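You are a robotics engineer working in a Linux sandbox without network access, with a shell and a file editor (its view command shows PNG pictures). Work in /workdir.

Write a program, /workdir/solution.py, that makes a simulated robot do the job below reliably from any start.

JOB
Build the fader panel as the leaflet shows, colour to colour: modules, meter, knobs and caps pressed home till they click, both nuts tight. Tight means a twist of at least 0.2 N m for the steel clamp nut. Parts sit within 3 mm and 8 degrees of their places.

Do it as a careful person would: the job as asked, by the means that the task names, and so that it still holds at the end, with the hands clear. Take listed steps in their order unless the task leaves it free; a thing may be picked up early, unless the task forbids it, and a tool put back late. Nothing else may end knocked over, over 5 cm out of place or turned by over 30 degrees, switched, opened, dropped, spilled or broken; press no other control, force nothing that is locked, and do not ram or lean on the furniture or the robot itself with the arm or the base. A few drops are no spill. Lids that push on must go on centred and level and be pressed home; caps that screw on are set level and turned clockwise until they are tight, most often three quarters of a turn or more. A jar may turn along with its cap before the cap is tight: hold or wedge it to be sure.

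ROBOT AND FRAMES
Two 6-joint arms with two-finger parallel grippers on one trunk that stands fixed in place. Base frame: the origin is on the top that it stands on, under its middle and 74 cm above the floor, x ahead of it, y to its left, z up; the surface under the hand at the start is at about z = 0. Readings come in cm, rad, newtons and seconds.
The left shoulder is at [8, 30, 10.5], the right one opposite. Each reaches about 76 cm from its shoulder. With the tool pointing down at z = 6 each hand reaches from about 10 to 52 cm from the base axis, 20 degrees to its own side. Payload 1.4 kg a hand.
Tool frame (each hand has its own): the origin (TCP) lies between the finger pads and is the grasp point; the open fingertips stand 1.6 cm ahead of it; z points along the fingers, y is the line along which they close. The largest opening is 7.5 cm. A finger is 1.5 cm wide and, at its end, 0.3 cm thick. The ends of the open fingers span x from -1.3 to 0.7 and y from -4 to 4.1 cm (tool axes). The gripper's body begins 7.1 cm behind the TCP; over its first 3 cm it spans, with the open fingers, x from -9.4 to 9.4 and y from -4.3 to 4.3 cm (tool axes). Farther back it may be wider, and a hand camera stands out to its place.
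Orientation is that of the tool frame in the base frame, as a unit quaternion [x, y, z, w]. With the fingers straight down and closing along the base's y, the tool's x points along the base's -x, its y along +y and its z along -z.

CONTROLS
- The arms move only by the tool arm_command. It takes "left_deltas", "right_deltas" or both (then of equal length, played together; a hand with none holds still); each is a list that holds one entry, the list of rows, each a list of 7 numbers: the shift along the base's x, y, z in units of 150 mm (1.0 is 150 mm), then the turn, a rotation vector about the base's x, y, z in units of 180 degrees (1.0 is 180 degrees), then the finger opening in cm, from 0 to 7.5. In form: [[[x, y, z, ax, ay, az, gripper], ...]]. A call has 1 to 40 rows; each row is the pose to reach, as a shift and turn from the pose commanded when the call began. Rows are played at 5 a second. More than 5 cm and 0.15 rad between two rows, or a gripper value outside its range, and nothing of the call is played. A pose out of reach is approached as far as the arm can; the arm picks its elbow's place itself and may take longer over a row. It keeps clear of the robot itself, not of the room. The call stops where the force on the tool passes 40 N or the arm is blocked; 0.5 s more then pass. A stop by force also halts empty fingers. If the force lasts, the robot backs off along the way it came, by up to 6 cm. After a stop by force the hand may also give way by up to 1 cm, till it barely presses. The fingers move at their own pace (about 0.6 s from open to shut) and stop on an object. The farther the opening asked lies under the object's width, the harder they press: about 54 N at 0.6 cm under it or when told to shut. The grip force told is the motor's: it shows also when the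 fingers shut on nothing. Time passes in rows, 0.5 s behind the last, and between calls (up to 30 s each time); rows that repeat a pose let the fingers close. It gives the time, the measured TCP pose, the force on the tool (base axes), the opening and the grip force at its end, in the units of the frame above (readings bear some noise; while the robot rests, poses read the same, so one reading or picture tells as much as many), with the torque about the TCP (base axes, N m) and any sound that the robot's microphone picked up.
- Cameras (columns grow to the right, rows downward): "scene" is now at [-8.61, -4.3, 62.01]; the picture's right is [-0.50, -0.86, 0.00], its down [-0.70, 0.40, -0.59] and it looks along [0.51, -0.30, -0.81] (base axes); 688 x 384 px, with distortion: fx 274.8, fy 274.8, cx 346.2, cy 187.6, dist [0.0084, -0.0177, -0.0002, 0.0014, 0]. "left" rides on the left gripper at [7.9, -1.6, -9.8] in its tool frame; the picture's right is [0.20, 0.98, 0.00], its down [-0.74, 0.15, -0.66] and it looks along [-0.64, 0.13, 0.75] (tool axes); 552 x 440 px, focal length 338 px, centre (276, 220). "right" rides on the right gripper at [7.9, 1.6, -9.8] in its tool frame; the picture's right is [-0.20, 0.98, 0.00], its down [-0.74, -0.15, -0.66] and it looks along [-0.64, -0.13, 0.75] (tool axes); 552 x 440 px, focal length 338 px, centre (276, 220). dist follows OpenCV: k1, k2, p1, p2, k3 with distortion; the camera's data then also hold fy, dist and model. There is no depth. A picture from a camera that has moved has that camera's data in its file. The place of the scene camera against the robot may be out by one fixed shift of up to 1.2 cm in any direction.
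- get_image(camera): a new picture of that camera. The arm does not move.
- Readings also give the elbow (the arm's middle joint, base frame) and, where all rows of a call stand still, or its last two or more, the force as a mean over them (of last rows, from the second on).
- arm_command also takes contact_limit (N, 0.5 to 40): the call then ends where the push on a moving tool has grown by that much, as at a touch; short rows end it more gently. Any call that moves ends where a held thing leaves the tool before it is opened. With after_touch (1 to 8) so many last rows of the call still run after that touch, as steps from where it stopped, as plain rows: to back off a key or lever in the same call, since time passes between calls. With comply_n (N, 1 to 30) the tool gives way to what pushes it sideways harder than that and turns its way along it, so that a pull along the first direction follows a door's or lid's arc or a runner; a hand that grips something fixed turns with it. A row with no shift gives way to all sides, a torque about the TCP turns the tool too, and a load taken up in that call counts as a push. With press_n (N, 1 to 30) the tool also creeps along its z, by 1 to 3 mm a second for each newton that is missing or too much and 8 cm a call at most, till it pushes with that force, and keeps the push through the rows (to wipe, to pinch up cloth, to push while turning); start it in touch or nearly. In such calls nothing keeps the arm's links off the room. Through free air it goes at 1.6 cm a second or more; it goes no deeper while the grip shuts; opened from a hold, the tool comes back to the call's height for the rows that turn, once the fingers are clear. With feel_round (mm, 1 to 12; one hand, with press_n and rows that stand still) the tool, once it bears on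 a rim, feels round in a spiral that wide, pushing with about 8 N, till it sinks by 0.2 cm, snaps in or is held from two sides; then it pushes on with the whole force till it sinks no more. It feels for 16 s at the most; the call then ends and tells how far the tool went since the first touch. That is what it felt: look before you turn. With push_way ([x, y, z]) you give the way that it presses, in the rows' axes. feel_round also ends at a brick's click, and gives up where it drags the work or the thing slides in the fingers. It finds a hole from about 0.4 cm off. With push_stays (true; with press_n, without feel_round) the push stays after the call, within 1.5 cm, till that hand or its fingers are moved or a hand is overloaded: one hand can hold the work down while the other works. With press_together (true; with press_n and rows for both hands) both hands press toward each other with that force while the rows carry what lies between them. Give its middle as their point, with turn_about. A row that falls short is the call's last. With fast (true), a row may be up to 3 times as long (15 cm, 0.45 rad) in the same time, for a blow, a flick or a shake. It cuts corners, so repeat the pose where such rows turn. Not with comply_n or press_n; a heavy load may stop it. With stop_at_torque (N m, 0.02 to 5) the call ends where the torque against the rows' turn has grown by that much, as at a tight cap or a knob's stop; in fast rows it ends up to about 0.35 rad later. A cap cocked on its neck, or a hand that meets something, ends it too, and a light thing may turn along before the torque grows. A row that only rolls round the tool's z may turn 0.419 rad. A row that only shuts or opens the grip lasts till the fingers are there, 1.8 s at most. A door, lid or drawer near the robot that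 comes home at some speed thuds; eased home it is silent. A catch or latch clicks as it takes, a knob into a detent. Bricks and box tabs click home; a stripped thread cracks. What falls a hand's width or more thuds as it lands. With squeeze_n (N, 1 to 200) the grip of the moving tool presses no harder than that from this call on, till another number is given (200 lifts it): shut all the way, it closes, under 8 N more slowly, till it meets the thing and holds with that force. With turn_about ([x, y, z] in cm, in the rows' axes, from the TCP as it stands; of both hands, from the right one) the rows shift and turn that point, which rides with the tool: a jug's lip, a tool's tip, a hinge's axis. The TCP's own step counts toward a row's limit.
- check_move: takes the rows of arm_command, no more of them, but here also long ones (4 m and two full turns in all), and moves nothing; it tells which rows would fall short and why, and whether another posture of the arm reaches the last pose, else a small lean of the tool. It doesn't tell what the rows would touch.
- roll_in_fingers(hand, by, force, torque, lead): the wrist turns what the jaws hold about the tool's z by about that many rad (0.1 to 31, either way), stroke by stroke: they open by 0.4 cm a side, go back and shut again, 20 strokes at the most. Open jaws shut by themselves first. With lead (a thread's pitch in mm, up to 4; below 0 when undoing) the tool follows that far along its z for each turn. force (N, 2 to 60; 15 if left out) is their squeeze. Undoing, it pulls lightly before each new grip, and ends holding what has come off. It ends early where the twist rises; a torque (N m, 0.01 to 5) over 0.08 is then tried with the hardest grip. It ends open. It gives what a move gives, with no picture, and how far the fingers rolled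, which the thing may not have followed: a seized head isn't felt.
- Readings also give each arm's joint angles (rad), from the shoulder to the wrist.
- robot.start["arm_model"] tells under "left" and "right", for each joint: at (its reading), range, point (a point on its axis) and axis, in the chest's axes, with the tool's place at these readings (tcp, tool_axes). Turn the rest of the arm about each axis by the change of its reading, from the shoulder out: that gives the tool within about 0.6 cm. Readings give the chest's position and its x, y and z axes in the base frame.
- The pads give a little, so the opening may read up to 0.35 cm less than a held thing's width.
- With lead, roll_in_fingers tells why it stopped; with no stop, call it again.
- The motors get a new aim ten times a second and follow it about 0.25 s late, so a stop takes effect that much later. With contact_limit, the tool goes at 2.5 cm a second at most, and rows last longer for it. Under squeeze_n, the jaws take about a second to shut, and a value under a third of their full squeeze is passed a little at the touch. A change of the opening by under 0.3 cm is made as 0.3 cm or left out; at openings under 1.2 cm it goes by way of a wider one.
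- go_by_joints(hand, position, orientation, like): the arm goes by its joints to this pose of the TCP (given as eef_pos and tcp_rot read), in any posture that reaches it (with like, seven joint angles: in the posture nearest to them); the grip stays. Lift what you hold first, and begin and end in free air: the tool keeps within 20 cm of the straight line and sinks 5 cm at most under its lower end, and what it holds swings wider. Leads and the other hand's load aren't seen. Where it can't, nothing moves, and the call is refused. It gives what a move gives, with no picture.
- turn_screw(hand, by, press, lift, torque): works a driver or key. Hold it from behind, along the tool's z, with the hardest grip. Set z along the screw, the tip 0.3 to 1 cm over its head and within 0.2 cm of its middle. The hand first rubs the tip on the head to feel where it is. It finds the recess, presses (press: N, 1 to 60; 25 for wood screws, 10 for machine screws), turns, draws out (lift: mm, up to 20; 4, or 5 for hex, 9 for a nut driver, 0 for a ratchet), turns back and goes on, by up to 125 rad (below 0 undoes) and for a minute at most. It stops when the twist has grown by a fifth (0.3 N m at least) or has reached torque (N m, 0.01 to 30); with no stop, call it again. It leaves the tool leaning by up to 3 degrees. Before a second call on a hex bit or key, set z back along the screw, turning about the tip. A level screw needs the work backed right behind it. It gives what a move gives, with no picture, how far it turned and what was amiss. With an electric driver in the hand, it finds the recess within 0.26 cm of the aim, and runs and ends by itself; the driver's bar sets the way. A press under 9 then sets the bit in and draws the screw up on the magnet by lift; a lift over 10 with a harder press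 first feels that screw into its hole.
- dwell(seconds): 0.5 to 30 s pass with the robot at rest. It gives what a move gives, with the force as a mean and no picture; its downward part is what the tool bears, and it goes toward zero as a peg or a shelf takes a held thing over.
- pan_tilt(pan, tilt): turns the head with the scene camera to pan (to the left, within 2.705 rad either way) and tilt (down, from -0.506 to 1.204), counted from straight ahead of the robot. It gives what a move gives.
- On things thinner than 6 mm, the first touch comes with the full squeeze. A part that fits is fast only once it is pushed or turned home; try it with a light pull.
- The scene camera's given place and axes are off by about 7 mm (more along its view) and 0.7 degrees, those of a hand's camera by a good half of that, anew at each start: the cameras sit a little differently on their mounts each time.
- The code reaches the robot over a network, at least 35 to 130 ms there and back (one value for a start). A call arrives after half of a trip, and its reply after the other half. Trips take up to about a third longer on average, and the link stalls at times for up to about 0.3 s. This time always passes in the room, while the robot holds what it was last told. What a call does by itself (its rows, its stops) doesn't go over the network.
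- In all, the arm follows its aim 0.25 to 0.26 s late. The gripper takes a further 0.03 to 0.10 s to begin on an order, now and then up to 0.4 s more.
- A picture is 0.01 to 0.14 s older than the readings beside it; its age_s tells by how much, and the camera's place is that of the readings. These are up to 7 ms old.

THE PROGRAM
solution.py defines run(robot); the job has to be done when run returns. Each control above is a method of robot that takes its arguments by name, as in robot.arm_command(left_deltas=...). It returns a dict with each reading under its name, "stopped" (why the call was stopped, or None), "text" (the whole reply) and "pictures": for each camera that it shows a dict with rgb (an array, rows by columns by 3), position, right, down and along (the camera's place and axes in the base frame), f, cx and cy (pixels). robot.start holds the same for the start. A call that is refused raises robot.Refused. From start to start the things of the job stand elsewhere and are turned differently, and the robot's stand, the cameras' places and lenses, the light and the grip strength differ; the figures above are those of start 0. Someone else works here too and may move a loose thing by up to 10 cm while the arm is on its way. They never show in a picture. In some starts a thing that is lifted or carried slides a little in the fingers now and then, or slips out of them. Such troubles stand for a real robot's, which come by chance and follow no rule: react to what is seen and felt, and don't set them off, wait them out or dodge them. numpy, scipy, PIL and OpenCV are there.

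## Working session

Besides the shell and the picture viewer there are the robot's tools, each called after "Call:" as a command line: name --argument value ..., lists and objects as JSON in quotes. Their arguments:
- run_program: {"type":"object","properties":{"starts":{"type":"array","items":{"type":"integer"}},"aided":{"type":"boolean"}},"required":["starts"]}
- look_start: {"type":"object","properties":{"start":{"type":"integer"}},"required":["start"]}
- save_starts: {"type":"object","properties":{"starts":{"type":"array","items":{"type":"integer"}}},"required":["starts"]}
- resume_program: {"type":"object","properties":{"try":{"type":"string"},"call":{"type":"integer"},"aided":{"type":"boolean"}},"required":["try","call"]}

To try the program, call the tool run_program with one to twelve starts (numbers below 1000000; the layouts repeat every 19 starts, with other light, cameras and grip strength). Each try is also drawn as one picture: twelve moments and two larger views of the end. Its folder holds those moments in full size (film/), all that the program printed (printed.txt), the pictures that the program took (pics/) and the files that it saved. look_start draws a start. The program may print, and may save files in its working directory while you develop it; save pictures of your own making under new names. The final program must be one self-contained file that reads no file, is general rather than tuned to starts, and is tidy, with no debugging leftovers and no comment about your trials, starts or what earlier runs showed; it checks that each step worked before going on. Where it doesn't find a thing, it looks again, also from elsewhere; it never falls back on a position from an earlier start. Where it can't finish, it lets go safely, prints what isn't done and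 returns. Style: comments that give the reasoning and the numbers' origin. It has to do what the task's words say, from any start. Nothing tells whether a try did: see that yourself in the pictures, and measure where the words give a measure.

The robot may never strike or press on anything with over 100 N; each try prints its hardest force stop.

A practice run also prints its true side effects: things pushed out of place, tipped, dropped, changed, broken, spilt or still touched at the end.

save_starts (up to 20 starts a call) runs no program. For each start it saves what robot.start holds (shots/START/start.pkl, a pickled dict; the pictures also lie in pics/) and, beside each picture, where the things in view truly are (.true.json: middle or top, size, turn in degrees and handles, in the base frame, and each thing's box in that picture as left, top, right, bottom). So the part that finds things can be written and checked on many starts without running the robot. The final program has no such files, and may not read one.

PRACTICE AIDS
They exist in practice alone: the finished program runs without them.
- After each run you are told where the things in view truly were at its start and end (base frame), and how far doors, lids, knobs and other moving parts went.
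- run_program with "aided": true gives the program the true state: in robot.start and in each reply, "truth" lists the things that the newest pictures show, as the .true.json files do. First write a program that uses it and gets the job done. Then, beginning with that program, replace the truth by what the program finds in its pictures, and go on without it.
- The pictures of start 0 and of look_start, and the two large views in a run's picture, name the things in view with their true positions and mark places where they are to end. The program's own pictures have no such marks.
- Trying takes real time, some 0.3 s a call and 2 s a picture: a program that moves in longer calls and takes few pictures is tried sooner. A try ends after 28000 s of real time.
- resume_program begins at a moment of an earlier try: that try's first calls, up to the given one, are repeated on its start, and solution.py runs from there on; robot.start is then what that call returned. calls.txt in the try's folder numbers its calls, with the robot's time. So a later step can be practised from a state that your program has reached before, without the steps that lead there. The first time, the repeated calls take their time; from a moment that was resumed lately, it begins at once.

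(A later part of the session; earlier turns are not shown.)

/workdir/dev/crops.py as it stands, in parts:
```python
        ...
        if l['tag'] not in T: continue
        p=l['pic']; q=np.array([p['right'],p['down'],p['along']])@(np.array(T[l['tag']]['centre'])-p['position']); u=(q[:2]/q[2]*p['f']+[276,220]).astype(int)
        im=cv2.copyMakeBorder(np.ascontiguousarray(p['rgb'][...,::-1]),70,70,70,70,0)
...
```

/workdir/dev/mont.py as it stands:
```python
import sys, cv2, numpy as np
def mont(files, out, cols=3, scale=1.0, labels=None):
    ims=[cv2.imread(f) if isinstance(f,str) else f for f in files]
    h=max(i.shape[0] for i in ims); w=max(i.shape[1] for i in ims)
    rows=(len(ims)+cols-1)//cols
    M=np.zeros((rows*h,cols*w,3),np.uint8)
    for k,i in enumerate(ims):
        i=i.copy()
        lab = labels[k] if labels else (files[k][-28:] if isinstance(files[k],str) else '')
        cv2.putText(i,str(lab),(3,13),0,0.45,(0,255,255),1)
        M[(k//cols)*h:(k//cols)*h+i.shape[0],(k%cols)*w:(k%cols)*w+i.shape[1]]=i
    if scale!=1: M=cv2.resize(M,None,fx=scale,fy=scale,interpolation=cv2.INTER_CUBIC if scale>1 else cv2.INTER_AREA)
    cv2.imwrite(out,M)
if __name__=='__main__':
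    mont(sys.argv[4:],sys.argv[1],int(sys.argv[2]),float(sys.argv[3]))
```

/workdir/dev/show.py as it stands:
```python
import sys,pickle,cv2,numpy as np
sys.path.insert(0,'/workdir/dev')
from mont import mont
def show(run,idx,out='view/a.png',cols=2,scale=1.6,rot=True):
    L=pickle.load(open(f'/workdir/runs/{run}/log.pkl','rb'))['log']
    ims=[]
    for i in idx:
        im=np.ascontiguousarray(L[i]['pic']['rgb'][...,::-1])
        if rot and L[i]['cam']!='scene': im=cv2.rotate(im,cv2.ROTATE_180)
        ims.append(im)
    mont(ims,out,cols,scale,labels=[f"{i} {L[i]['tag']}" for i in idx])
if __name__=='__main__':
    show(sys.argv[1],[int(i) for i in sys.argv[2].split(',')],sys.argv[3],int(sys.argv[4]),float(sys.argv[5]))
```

View /workdir/view/a.png

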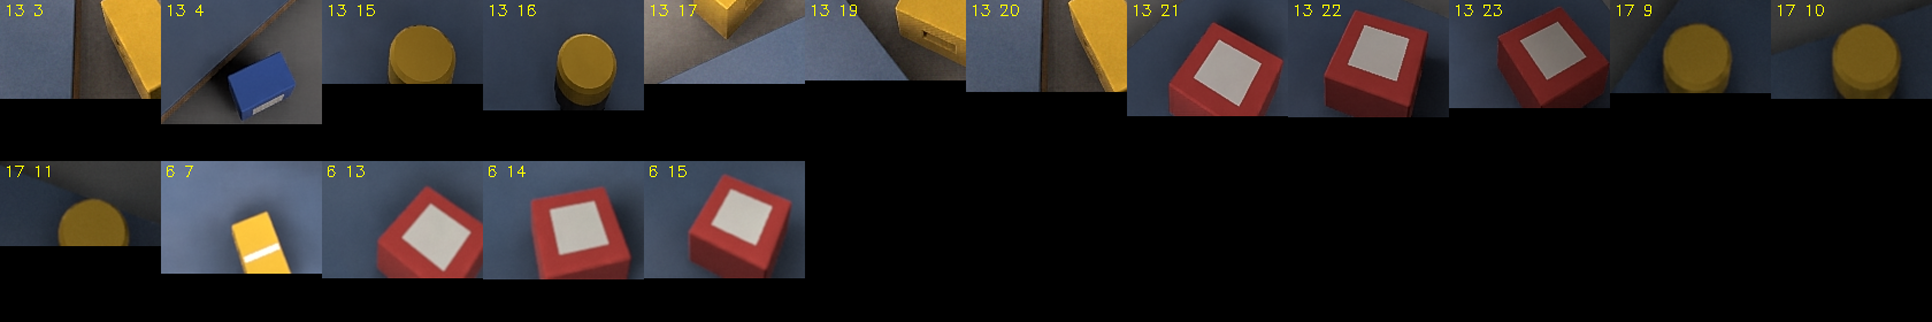

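View /workdir/view/b.png

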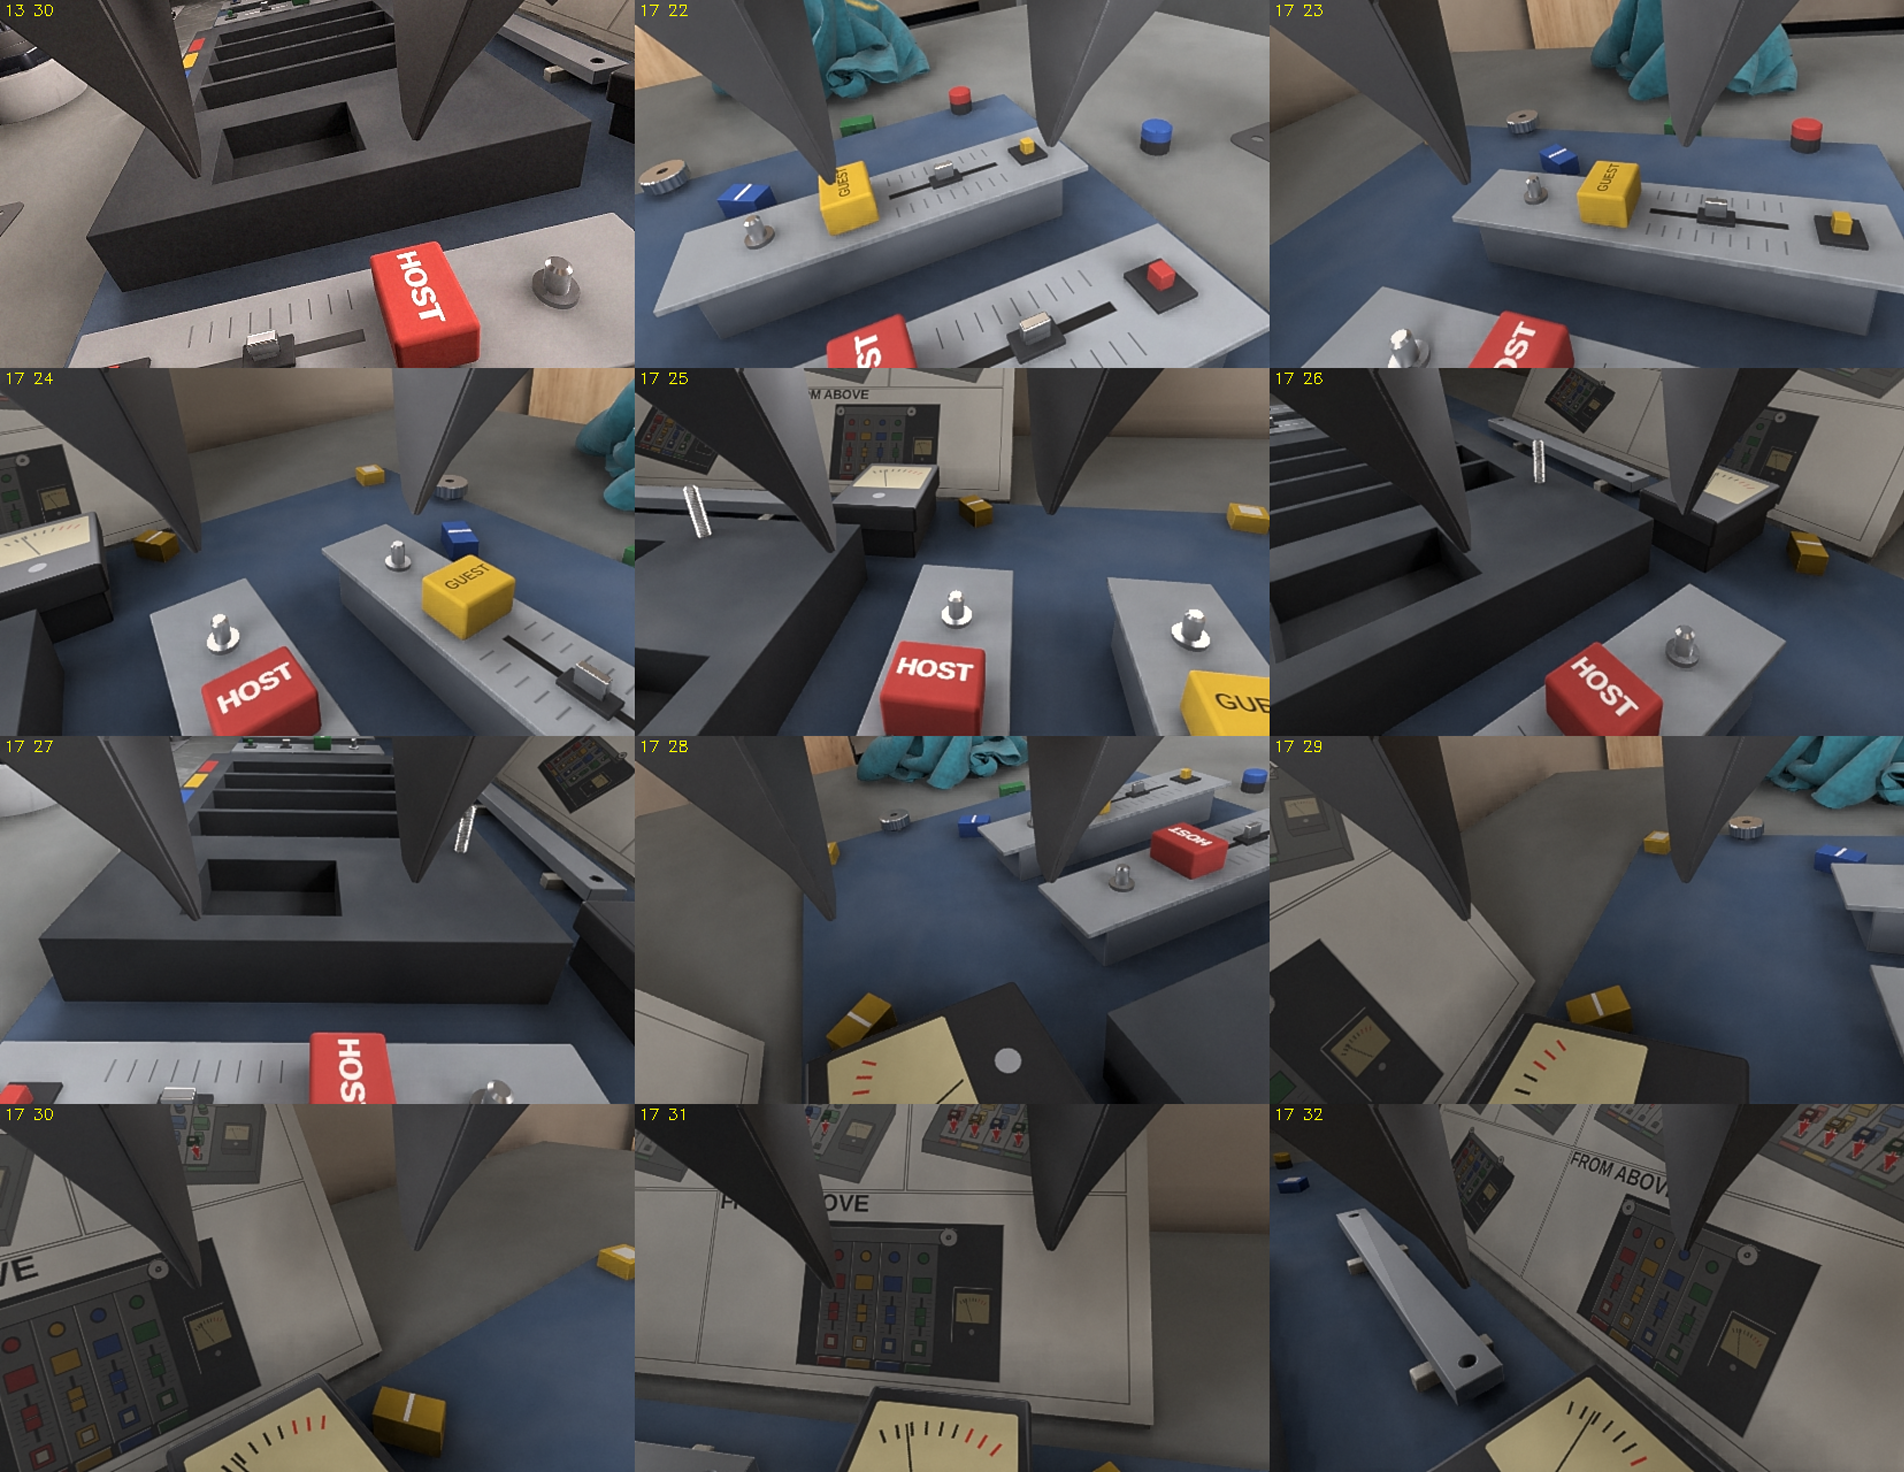

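View /workdir/view/c.png

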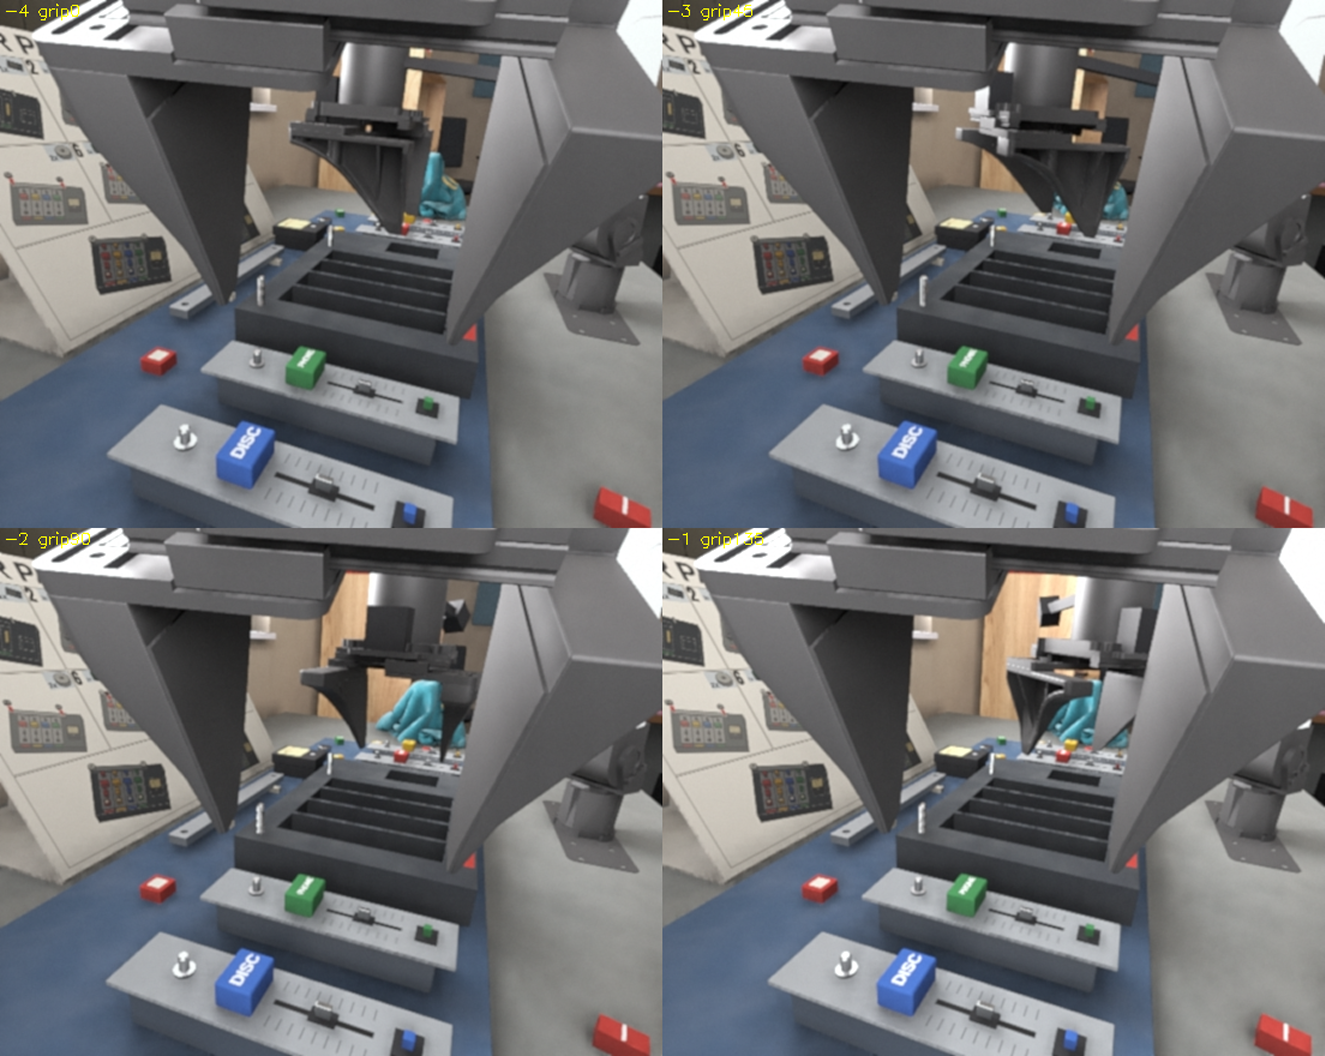

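```bash
cd /workdir
python3 - <<'E'
import sys,pickle,cv2,numpy as np; sys.path.insert(0,'/workdir/dev')
L=pickle.load(open('/workdir/runs/005_start11/log.pkl','rb'))['log']
ims=[]
for i in (4,2):
    im=L[i]['pic']['rgb'][...,::-1].astype(float)/255; im=(im**0.6*255).astype(np.uint8)
    im=cv2.resize(np.ascontiguousarray(im[130:440]),None,fx=3,fy=3,interpolation=cv2.INTER_CUBIC)
    for x in range(0,552,50): cv2.line(im,(x*3+1,0),(x*3+1,8),(0,0,255)); cv2.putText(im,str(x),(x*3,22),0,.45,(0,0,255))
    for y in range(150,440,50): cv2.line(im,(0,(y-130)*3+1),(8,(y-130)*3+1),(0,0,255)); cv2.putText(im,str(y),(10,(y-130)*3+5),0,.45,(0,0,255))
    ims.append(im); print(L[i]['read']['right_opening'])
cv2.imwrite('/workdir/view/a.png',np.vstack(ims))
E
```

```text
7.47
1.8
```

View /workdir/view/a.png

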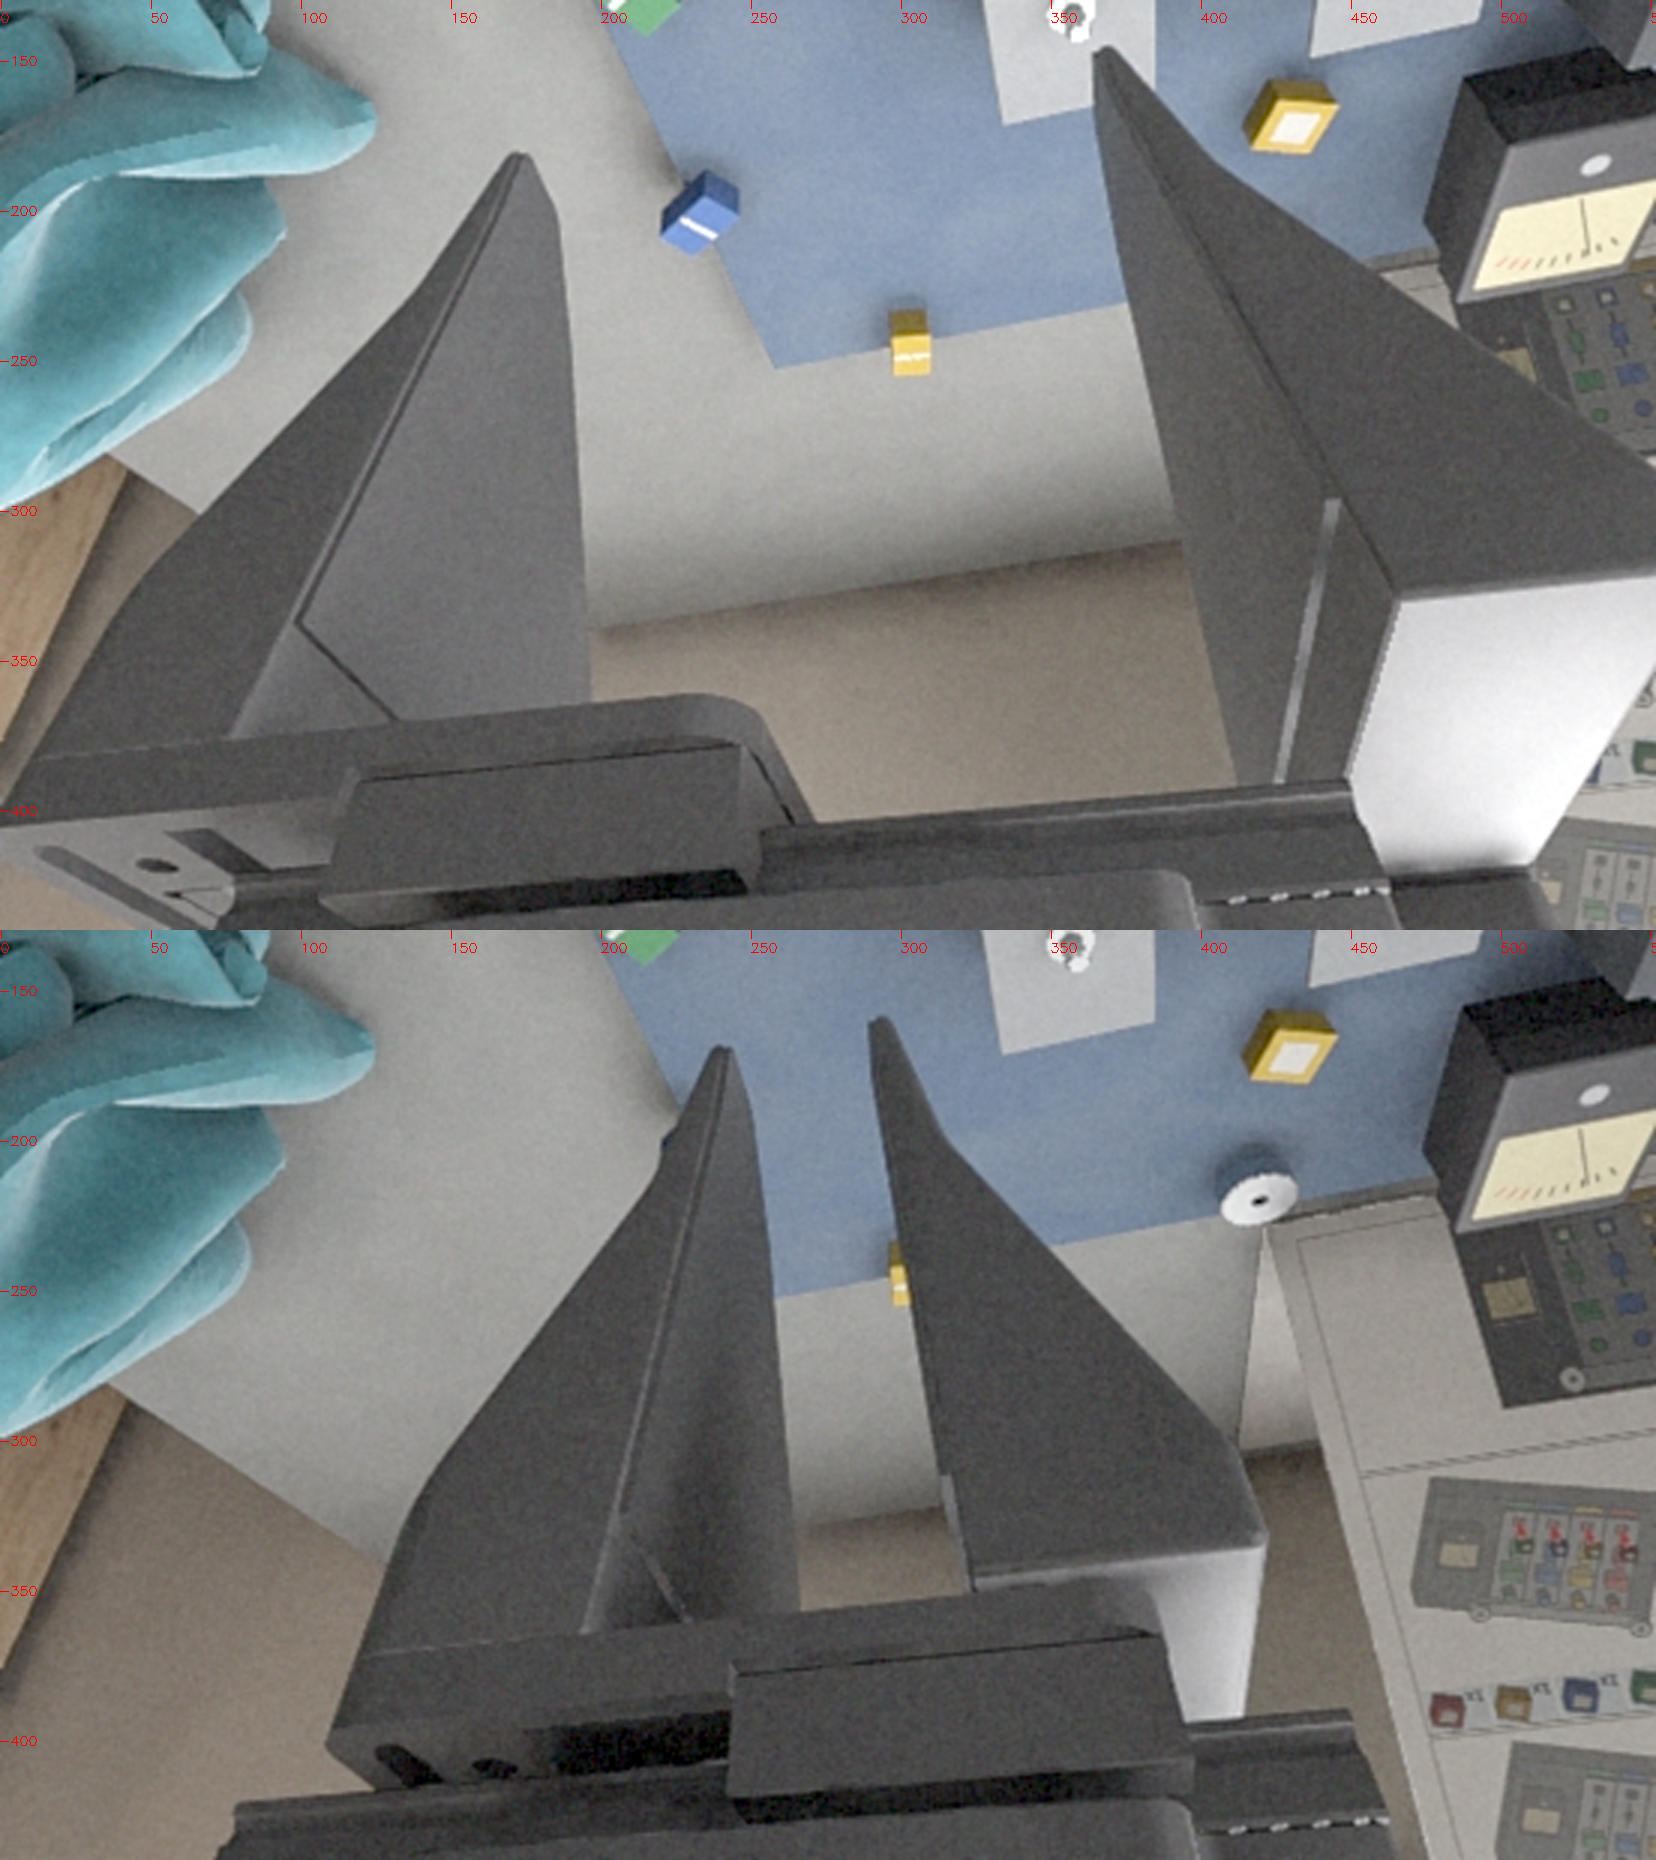

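```bash
mkdir -p /workdir/src; cd /workdir; cat > src/a_geometry.py <<'E'
import itertools
import time

import cv2
import numpy as np
from scipy.spatial import ConvexHull
from scipy.spatial.transform import Rotation

# ---------------------------------------------------------------------------
# Poses are 4 x 4 matrices; lengths are in cm, angles in rad.
# ---------------------------------------------------------------------------

DEG = np.pi / 180
EX, EY, EZ = np.eye(3)


def unit(v):
    v = np.asarray(v, float)
    return v / np.maximum(np.linalg.norm(v, axis=-1, keepdims=True), 1e-12)


def rotation(vector):
    return cv2.Rodrigues(np.asarray(vector, float).reshape(3, 1))[0]


def rotation_vector(R):
    return Rotation.from_matrix(R).as_rotvec()


def pose(position=(0, 0, 0), R=None):
    T = np.eye(4)
    T[:3, 3] = position
    if R is not None:
        T[:3, :3] = R
    return T


def flat_pose(x, y, z, yaw=0.0):
    return pose((x, y, z), rotation(yaw * EZ))


def turn(vector):
    return pose(R=rotation(vector))


def inverse(T):
    return pose(-T[:3, :3].T @ T[:3, 3], T[:3, :3].T)


def apply(T, points):
    return np.asarray(points, float) @ T[:3, :3].T + T[:3, 3]


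def shifted(T, by):
    """T moved by a vector of the outer frame."""
    return pose(by) @ T


def small_pose(six):
    """The pose of a shift and a rotation vector."""
    return pose(six[:3], rotation(six[3:]))


def six_of(T):
    return np.r_[T[:3, 3], rotation_vector(T[:3, :3])]


def gap(A, B):
    """Shift and turn, in the outer frame's axes, that bring pose A to pose B."""
    return np.r_[B[:3, 3] - A[:3, 3], rotation_vector(B[:3, :3] @ A[:3, :3].T)]


def nudged(T, six):
    """The converse of gap()."""
    return pose(T[:3, 3] + six[:3], rotation(six[3:]) @ T[:3, :3])


def yaw_of(T):
    return np.arctan2(T[1, 0] - T[0, 1], T[0, 0] + T[1, 1])


def wrap(angle):
    return (angle + np.pi) % (2 * np.pi) - np.pi


def angle_between(a, b):
    return np.arccos(np.clip(unit(a) @ unit(b), -1, 1))


def adjoint(T):
    """Carries small motions (shift, turn) from the axes of T into the outer frame."""
    A = np.zeros((6, 6))
    A[:3, :3] = A[3:, 3:] = T[:3, :3]
    A[:3, 3:] = np.cross(T[:3, 3], T[:3, :3].T).T
    return A


def spread(frame, shift, twist):
    """Covariance of a pose that is uncertain along and about the axes of frame."""
    S = adjoint(frame) * np.r_[np.broadcast_to(shift, 3), np.broadcast_to(twist, 3)]
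    return S @ S.T


def carried(T, covariance):
    return adjoint(T) @ covariance @ adjoint(T).T
E
cat > src/b_vision.py <<'E'
from a_geometry import *

# ---------------------------------------------------------------------------
# Edge models, and fitting them to a picture.
# ---------------------------------------------------------------------------

# Across an edge, towards a face of such a colour, this mix of R, G and B grows.
# The mix for blue is nought for the duller blue of the mat.
KEYS = {None: (0, 0, 0), "light": (1, 1, 1), "dark": (-1, -1, -1),
        "red": (1, -0.6, -0.4), "yellow": (0.6, 0.4, -1), "green": (-0.6, 1, -0.4),
        "blue": (-0.2, -1, 0.9), "white": (0, 0, 0)}


class Solid:
    """A convex body, which hides what is behind it and is in the fingers' way."""

    def __init__(self, corners, planes=None):
        self.corners = np.asarray(corners, float)
        if planes is None:
            planes = np.unique(ConvexHull(self.corners).equations.round(5), axis=0)
        self.planes = planes

    def moved(self, T):
        return Solid(apply(T, self.corners), self.planes @ inverse(T))

    def clearance(self, points):
        """A lower bound of the points' distance from the body; below 0 inside it."""
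        return (points @ self.planes[:, :3].T + self.planes[:, 3]).max(axis=-1)


def box_solid(low, high):
    planes = np.c_[np.r_[np.eye(3), -np.eye(3)], np.r_[-np.asarray(high, float), low]]
    return Solid(list(itertools.product(*zip(low, high))), planes)


class Shape:
    """Points along the edges of a rigid thing, and its solids.

    Each point has its edge's direction, the normals of the two faces that meet
    there, a radius (a rounded edge is seen that far out from the point), the way
    into the first face, and colour keys for when the edge is an outline or a crease.
    """

    FIELDS = ("point", "along", "face1", "face2", "inward", "radius", "outline_key",
              "crease_key", "weight")
    VECTORS = ("along", "face1", "face2", "inward")

    def __init__(self, step=0.4):
        self.step = step
        self.solids = []
        for name in self.FIELDS:
            setattr(self, name, np.zeros(0 if name in ("radius", "weight") else (0, 3)))

    def add(self, point, along, face1, face2, inward, radius=0.0, outline=None, crease=None,
            weight=1.0):
        n = len(point)
        # The points of one edge share their errors, so a long edge counts less per point.
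        values = (point, along, face1, face2, inward, radius, KEYS[outline], KEYS[crease],
                  weight / np.sqrt(n))
        for name, value in zip(self.FIELDS, values):
            old = getattr(self, name)
            setattr(self, name, np.concatenate([old, np.broadcast_to(value, (n,) + old.shape[1:])]))

    def line(self, a, b, face1, face2, inward=None, **style):
        a, b = np.asarray(a, float), np.asarray(b, float)
        n = max(2, int(np.linalg.norm(b - a) / self.step + 0.437))
        share = (np.arange(n) + 1.0) / (n + 1)
        inward = -np.asarray(face2, float) if inward is None else inward
        self.add(a + share[:, None] * (b - a), unit(b - a), face1, face2, inward, **style)

    def rectangle(self, x0, x1, y0, y1, z):
        """The sides of a level rectangle, each with its outward normal."""
        return [((x0, y0, z), (x0, y1, z), -EX), ((x1, y0, z), (x1, y1, z), EX),
                ((x0, y0, z), (x1, y0, z), -EY), ((x0, y1, z), (x1, y1, z), EY)]

    def box(self, x0, x1, y0, y1, z0, z1, colour=None, crease=None, round_by=0.0, edges="tsb",
            weight=1.0):
        """A block; edges tells which count: top, sides (the upright ones), bottom."""
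        self.solids.append(box_solid((x0, y0, z0), (x1, y1, z1)))
        r = round_by
        x0, x1, y0, y1 = x0 + r, x1 - r, y0 + r, y1 - r
        style = dict(radius=r, outline=colour, weight=weight)
        for letter, z, up in (("t", z1 - r, EZ), ("b", z0 + r, -EZ)):
            if letter in edges:
                for a, b, out in self.rectangle(x0, x1, y0, y1, z):
                    self.line(a, b, up, out, crease=crease if letter == "t" else None, **style)
        if "s" in edges:
            for (x, nx), (y, ny) in itertools.product(((x0, -EX), (x1, EX)), ((y0, -EY), (y1, EY))):
                self.line((x, y, z0 + r), (x, y, z1 - r), nx, ny, **style)

    def patch(self, x0, x1, y0, y1, z, colour, up=EZ, weight=1.0):
        """A rectangle printed on a level face."""
        for a, b, out in self.rectangle(x0, x1, y0, y1, z):
            self.line(a, b, up, up, inward=-out, crease=colour, weight=weight)

    def pocket(self, x0, x1, y0, y1, z):
        """The rim of a recess, whose walls are darker than the face round it."""
        for a, b, out in self.rectangle(x0, x1, y0, y1, z):
            self.line(a, b, EZ, -out, outline="light", crease="light")

    def round_points(self, x, y, z, radius):
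        n = max(12, 4 * int(2 * np.pi * radius / self.step / 4 + 0.437))
        angle = np.arange(n) * 2 * np.pi / n
        out = np.c_[np.cos(angle), np.sin(angle), np.zeros(n)]
        return (x, y, z) + radius * out, np.cross(EZ, out), out

    def ring(self, x, y, z, radius, up=EZ, weight=1.0, **style):
        """The rim of a round end."""
        point, along, out = self.round_points(x, y, z, radius)
        self.add(point, along, up, out, -out, weight=2 * weight, **style)

    def disc(self, x, y, z, radius, colour, up=EZ, weight=1.0):
        """A round mark or hole on a level face."""
        point, along, out = self.round_points(x, y, z, radius)
        self.add(point, along, up, up, -out, crease=colour, weight=2 * weight)

    def shaft(self, x, y, z0, z1, radius, colour=None, weight=1.0):
        """The side of a cylinder, which is seen as two outlines."""
        for side in (1, -1):
            self.line((x, y, z0), (x, y, z1), np.zeros(3), np.zeros(3), radius=side * radius,
                      outline=colour, weight=weight)
        angle = np.arange(12) * np.pi / 6
        self.solids.append(Solid([(x + radius * np.cos(a), y + radius * np.sin(a), z)
                                  for a in angle for z in (z0, z1)]))

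    def moved(self, T):
        out = Shape(self.step)
        for name in self.FIELDS:
            value = getattr(self, name)
            setattr(out, name, value @ T[:3, :3].T if name in self.VECTORS else value)
        out.point = apply(T, self.point)
        out.solids = [solid.moved(T) for solid in self.solids]
        return out

    @classmethod
    def joined(cls, shapes):
        out = cls()
        for name in cls.FIELDS:
            setattr(out, name, np.concatenate([getattr(s, name) for s in shapes]))
        out.solids = [solid for s in shapes for solid in s.solids]
        return out


def hidden(points, solids, grow):
    """Which points (camera frame) lie behind one of the solids, each grown by grow."""
    if not solids or not len(points):
        return np.zeros(len(points), bool)
    planes = np.concatenate([s.planes for s in solids]).astype(np.float32)
    first = np.cumsum([0] + [len(s.planes) for s in solids[:-1]])
    rate = planes[:, :3] @ points.T.astype(np.float32)
    rate[np.abs(rate) < 1e-6] = 1e-6
    share = (grow - planes[:, 3:]) / rate
    enter = np.maximum.reduceat(np.where(rate < 0, share, 0), first)
    leave = np.minimum.reduceat(np.where(rate > 0, share, 1), first)
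    return (enter < leave).any(axis=0)


class Picture:
    """An image with its lens. blockers are solids in the camera's frame, such as the fingers."""

    def __init__(self, data):
        self.rgb = np.asarray(data["rgb"], np.float32)
        self.soft = cv2.GaussianBlur(self.rgb, (0, 0), 0.7)
        self.height, self.width = self.rgb.shape[:2]
        self.focal = np.array([data["f"], data.get("fy", data["f"])], float)
        self.centre = np.array([data["cx"], data["cy"]]) - 0.5
        self.dist = np.asarray(data["dist"], float) if "dist" in data else None
        axes = np.c_[data["right"], data["down"], data["along"]]
        self.given = pose(data["position"], Rotation.from_matrix(axes).as_matrix())
        self.camera = self.given
        self.blockers = []
        self.blind = np.zeros((self.height, self.width), bool)
        grey = self.soft.mean(axis=2)
        self.grain = max(0.15, 1.5 * float(np.median(np.abs(np.diff(grey, axis=1)))))

    def project(self, points):
        xy = points[..., :2] / np.maximum(points[..., 2:], 0.5)
        if self.dist is not None:
            k1, k2, p1, p2, k3 = self.dist
            x, y = xy[..., 0], xy[..., 1]
            r2 = np.minimum(x * x + y * y, 3.0)
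            bulge = 1 + r2 * (k1 + r2 * (k2 + r2 * k3))
            xy = np.stack([x * bulge + 2 * p1 * x * y + p2 * (r2 + 2 * x * x),
                           y * bulge + p1 * (r2 + 2 * y * y) + 2 * p2 * x * y], axis=-1)
        return xy * self.focal + self.centre

    def pixel(self, points):
        """Where points of the base frame appear."""
        return self.project(apply(inverse(self.camera), points))

    def on_level(self, pixel, z):
        """The point at height z (base frame) that a pixel shows."""
        xy = (np.asarray(pixel, float) - self.centre) / self.focal
        if self.dist is not None:
            xy = cv2.undistortPoints(xy.reshape(1, 1, 2), np.eye(3), self.dist).ravel()
        ray = self.camera[:3, :3] @ np.r_[xy, 1]
        return self.camera[:3, 3] + ray * (z - self.camera[2, 3]) / min(ray[2], -1e-3)

    def inside(self, uv, border=3):
        ok = ((uv >= border) & (uv <= (self.width - 1 - border, self.height - 1 - border))).all(-1)
        at = np.clip(np.rint(uv), 0, (self.width - 1, self.height - 1)).astype(int)
        return ok & ~self.blind[at[..., 1], at[..., 0]]

    def sample(self, uv, image=None):
        """Colours at an array (n, m, 2) of places."""
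        image = self.soft if image is None else image
        return cv2.remap(image, uv.astype(np.float32), None, cv2.INTER_LINEAR,
                         borderMode=cv2.BORDER_REPLICATE)


class Edges:
    """The edge points of a shape that a picture shows when the shape is at T (camera frame)."""

    def __init__(self, picture, shape, T, blockers=(), anywhere=False):
        R = T[:3, :3].T
        point, along = apply(T, shape.point), shape.along @ R
        face1, face2, inward = shape.face1 @ R, shape.face2 @ R, shape.inward @ R
        sight = unit(point)
        seen1, seen2 = -(face1 * sight).sum(1), -(face2 * sight).sum(1)
        across = unit(np.cross(along, sight))
        curved = ~shape.face1.any(axis=1)
        outline = curved | (seen1 * seen2 < 0)
        away = np.where(curved, np.sign(shape.radius), np.sign(((face1 + face2) * across).sum(1)))
        point = point + across * (away * np.abs(shape.radius) * outline)[:, None]
        inward = np.where(outline[:, None], -across * away[:, None], inward)
        # A face seen edge-on brings two edges too close together to tell apart.
        keep = curved | (np.maximum(seen1, seen2) > 0.15)
        keep &= outline | ((shape.radius == 0) & (np.minimum(seen1, seen2) > 0.12))
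        keep &= (point[:, 2] > 2) & (np.abs((along * sight).sum(1)) < 0.97)
        if not anywhere:
            keep &= picture.inside(picture.project(point))
        index = np.flatnonzero(keep)
        near = point[index] - 0.05 * sight[index]
        covered = hidden(near, [s.moved(T) for s in shape.solids], -0.02)
        covered |= hidden(near - 0.25 * sight[index], list(blockers), 0.08)
        covered |= hidden(point[index], picture.blockers, 0.09)
        self.index = index = index[~covered]
        self.point, self.weight, self.outline = point[index], shape.weight[index], outline[index]
        self.uv = picture.project(self.point)
        self.tangent = unit(picture.project(self.point + 0.01 * along[index]) - self.uv)
        normal = self.tangent[:, ::-1] * (1, -1)
        into = picture.project(self.point + 0.01 * inward[index]) - self.uv
        self.normal = normal * np.where((normal * into).sum(1) < 0, -1, 1)[:, None]
        self.key = unit(np.where(self.outline[:, None], shape.outline_key[index],
                                 shape.crease_key[index]))
        # How far each point moves across its edge, in pixels, for a small motion of the shape.
        depth = self.point[:, 2:]
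        scaled = self.normal * picture.focal
        pull = np.c_[scaled, -(scaled * self.point[:, :2] / depth).sum(1)] / depth
        self.motion = np.c_[pull, np.cross(self.point, pull)]

    def __len__(self):
        return len(self.index)

    def profiles(self, picture, reach):
        """Edge strength (0 to 1) and raw contrast at half-pixel steps across each edge."""
        steps = np.arange(-2 * reach - 1, 2 * reach + 2) * 0.5
        places = self.uv[:, None] + steps[None, :, None] * self.normal[:, None]
        colour = sum(picture.sample(places + k * self.tangent[:, None]) for k in (-1.5, 0, 1.5)) / 3
        change = colour[:, 2:] - colour[:, :-2]
        contrast = np.linalg.norm(change, axis=2)
        keyed = np.einsum("nsc,nc->ns", change, self.key)
        contrast[(keyed < 0.1 * contrast) & self.key.any(axis=1)[:, None]] = 0
        contrast[~picture.inside(places[:, 1:-1], 1)] = 0
        # What counts as a clear edge scales with the grain and with the brightness there.
        clear = 2.5 * picture.grain + 0.025 * colour[:, 1:-1].mean(axis=2)
        return steps[1:-1], contrast ** 2 / (contrast ** 2 + 2 * clear ** 2), contrast

    def match(self, picture, doubt):
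        """Offset of the likeliest edge from each point, and its strength."""
        doubt = np.broadcast_to(doubt, len(self))
        steps, strength, contrast = self.profiles(picture, int(min(12, 2 + 2.5 * doubt.max())))
        peak = np.zeros_like(contrast, bool)
        peak[:, 1:-1] = (contrast[:, 1:-1] > contrast[:, :-2]) & (contrast[:, 1:-1] >= contrast[:, 2:])
        merit = peak * strength * contrast ** 0.5 * np.exp(-0.5 * (steps / doubt[:, None]) ** 2)
        best = np.clip(merit.argmax(axis=1), 1, len(steps) - 2)
        row = np.arange(len(self))
        a, b, c = (contrast[row, best + k] for k in (-1, 0, 1))
        offset = steps[best] + np.clip(0.25 * (c - a) / np.maximum(2 * b - a - c, 1e-6), -0.25, 0.25)
        return offset, strength[row, best] * peak[row, best]


def root(covariance):
    values, vectors = np.linalg.eigh(covariance)
    return vectors * np.sqrt(np.maximum(values, 1e-14))


class Fit:
    """A shape's pose T in the camera's frame, from its edges and a prior (T0, covariance).

    support is the share of the visible edge points that found an edge where the fit
    puts them, count their number; information tells what the picture alone fixes.
    """

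    NOISE = 0.35  # px: error of one whole edge

    def __init__(self, picture, shape, T0, covariance, blockers=(), start=None, search=True):
        self.T, self.covariance = T0 if start is None else start, covariance
        self.support, self.count, self.information = 0.0, 0, np.zeros((6, 6))
        S = root(covariance)
        z = np.zeros(6) if start is None else np.linalg.solve(S, six_of(start @ inverse(T0)))
        doubts = (1.5, 1.0, 0.8, 0.8) if search else (2.5, 1.5, 1.0, 0.8, 0.8)
        for round_ in range(2 * search + len(doubts)):
            edges = Edges(picture, shape, self.T, blockers)
            if len(edges) < 6:
                return
            J = edges.motion @ S
            if round_ < 2 * search:
                step = self.search(picture, edges, J, z, 1.0 if round_ == 0 else 0.4)
            else:
                doubt = doubts[round_ - 2 * search]
                offset, strength = edges.match(picture, doubt)
                step = np.zeros(6)
                for _ in range(4):
                    miss = (offset - J @ step) / (0.7 * doubt)
                    w = edges.weight * strength / (1 + miss ** 2) ** 2 / self.NOISE ** 2
                    H = J.T @ (w[:, None] * J) + np.eye(6)
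                    step = np.linalg.solve(H, J.T @ (w * offset) - z)
            z = z + step
            self.T = small_pose(S @ step) @ self.T
        self.covariance = S @ np.linalg.solve(H, S.T)
        self.information = edges.motion.T @ (w[:, None] * edges.motion)
        self.strain = float(np.linalg.norm(z))
        self.edges, self.found = edges, strength * (np.abs(offset - J @ step) < 1.0)
        self.count = len(edges)
        self.support = float(np.average(self.found, weights=edges.weight))

    @staticmethod
    def search(picture, edges, J, z, width):
        """The step that puts most points on edges: a random search that narrows down."""
        pick = np.unique(np.linspace(0, len(edges) - 1, 400).astype(int))
        size = width * np.linalg.norm(J, axis=1)
        reach = int(np.clip(3 * np.percentile(size, 80) + 2, 3, 45))
        strength = edges.profiles(picture, reach)[1][pick]
        J, weight, row = J[pick], edges.weight[pick] * len(edges) / len(pick), np.arange(len(pick))
        random = np.random.default_rng(0)
        best, steps = np.zeros((1, 6)), random.normal(size=(1500, 6)) * width
        # Directions in which the points move much are narrowed first.
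        gain, axes = np.linalg.eigh(J.T @ J / len(J))
        for blur in np.geomspace(max(0.8, reach / 7), 0.6, 5):
            table = cv2.GaussianBlur(strength, (2 * int(5 * blur) + 1, 1), 2 * blur, sigmaY=0.1,
                                     borderType=cv2.BORDER_CONSTANT) * np.sqrt(max(1, blur))
            steps = np.r_[best, steps]
            at = np.clip(np.rint(2 * (steps @ J.T + reach)).astype(int), 0, 4 * reach)
            score = table[row, at] @ weight - 0.25 * ((steps + z) ** 2).sum(1)
            best = steps[np.argsort(-score)[:12]]
            jitter = np.minimum(0.5 * width, 0.6 * blur / np.sqrt(gain + 1e-9))
            steps = np.repeat(best, 50, axis=0) + (random.normal(size=(600, 6)) * jitter) @ axes.T
        return best[0]
E
cat > dev/tri.py <<'E'
import sys; sys.path[:0]=['/workdir/src','/workdir/dev']
from a_geometry import *
import pickle
Ms=[]
for s in range(19):
    st=pickle.load(open(f'/workdir/shots/{s}/start.pkl','rb'))
    for h in ('right','left'):
        p=st['pictures'][h]; T=pose(st[h+'_eef_pos'],Rotation.from_quat(st[h+'_tcp_rot']).as_matrix())
        M=inverse(T)@pose(p['position'],np.c_[p['right'],p['down'],p['along']])
        if h=='left': M=np.diag([1,-1,1,1])@M@np.diag([-1,1,1,1])
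        Ms.append(six_of(M))
Ms=np.array(Ms); np.set_printoptions(precision=4,suppress=True); print(Ms[::2].mean(0),Ms[1::2].mean(0),Ms.std(0))
M=small_pose(Ms.mean(0)); print(M)
def ray(X,Y): return M[:3,:3]@np.array([((X-1)/3-275.5)/338.1,(130+(Y-1)/3-219.5)/338.1,1])
for n,s,a,b in [('A tip',-1,(520,153),(724,1047)),('A far',-1,(557,213),(752,1105)),('A kink',-1,(413,293),(655,1185)),('A sh',-1,(135,585),(423,1490)),('A base',-1,(30,765),(360,1655)),('A pad',-1,(298,622),(618,1520)),('A in',-1,(232,738),(582,1632)),('A blk',-1,(355,778),(735,1672)),('A blk2',-1,(740,745),(1160,1635)),
  ('B tip',1,(1105,47),(880,1017)),('B far',1,(1095,95),(872,1070)),('B kink',1,(1222,168),(950,1145)),('B cor',1,(1397,600),(972,1588)),('B pad',1,(1335,500),(947,1475))]:
    r1=ray(*a); r2=ray(b[0],b[1]-930); o1=M[:3,3]-[0,s*7.47/2,0]; o2=M[:3,3]-[0,s*.9,0]
    t=np.linalg.lstsq(np.c_[r1,-r2],o2-o1,rcond=None)[0]; print(n,((o1+t[0]*r1+o2+t[1]*r2)/2).round(2),np.linalg.norm(o1+t[0]*r1-o2-t[1]*r2).round(3))
E
python3 dev/tri.py
```

```text
[ 7.8823  1.6283 -9.8839 -0.5153 -0.6319  1.6892] [ 7.8576  1.6175 -9.8224 -0.5155 -0.6319  1.6898] [0.0749 0.0618 0.0386 0.0012 0.0015 0.001 ]
[[-0.2023 -0.7386 -0.643   7.87  ]
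 [ 0.9793 -0.1529 -0.1325  1.6229]
 [-0.0005 -0.6565  0.7543 -9.8532]
 [ 0.      0.      0.      1.    ]]
A tip [ 1.1  -0.25  1.45] 0.007
A far [ 0.1  -0.12  1.42] 0.065
A kink [ 1.29 -0.74 -1.45] 0.013
A sh [ 1.05 -2.49 -4.8 ] 0.095
A base [ 1.11 -2.47 -6.36] 0.047
A pad [ 1.06 -0.61 -5.37] 0.043
A in [ 1.14 -0.7  -6.34] 0.003
A blk [ 1.14  0.49 -6.74] 0.001
A blk2 [ 1.07  3.34 -6.73] 0.003
B tip [1.11 0.02 1.47] 0.004
B far [ 0.64 -0.19  1.08] 0.08
B kink [ 1.05  0.66 -1.25] 0.033
B cor [ 1.15  0.36 -6.27] 0.089
B pad [ 1.14  0.27 -5.39] 0.004
```

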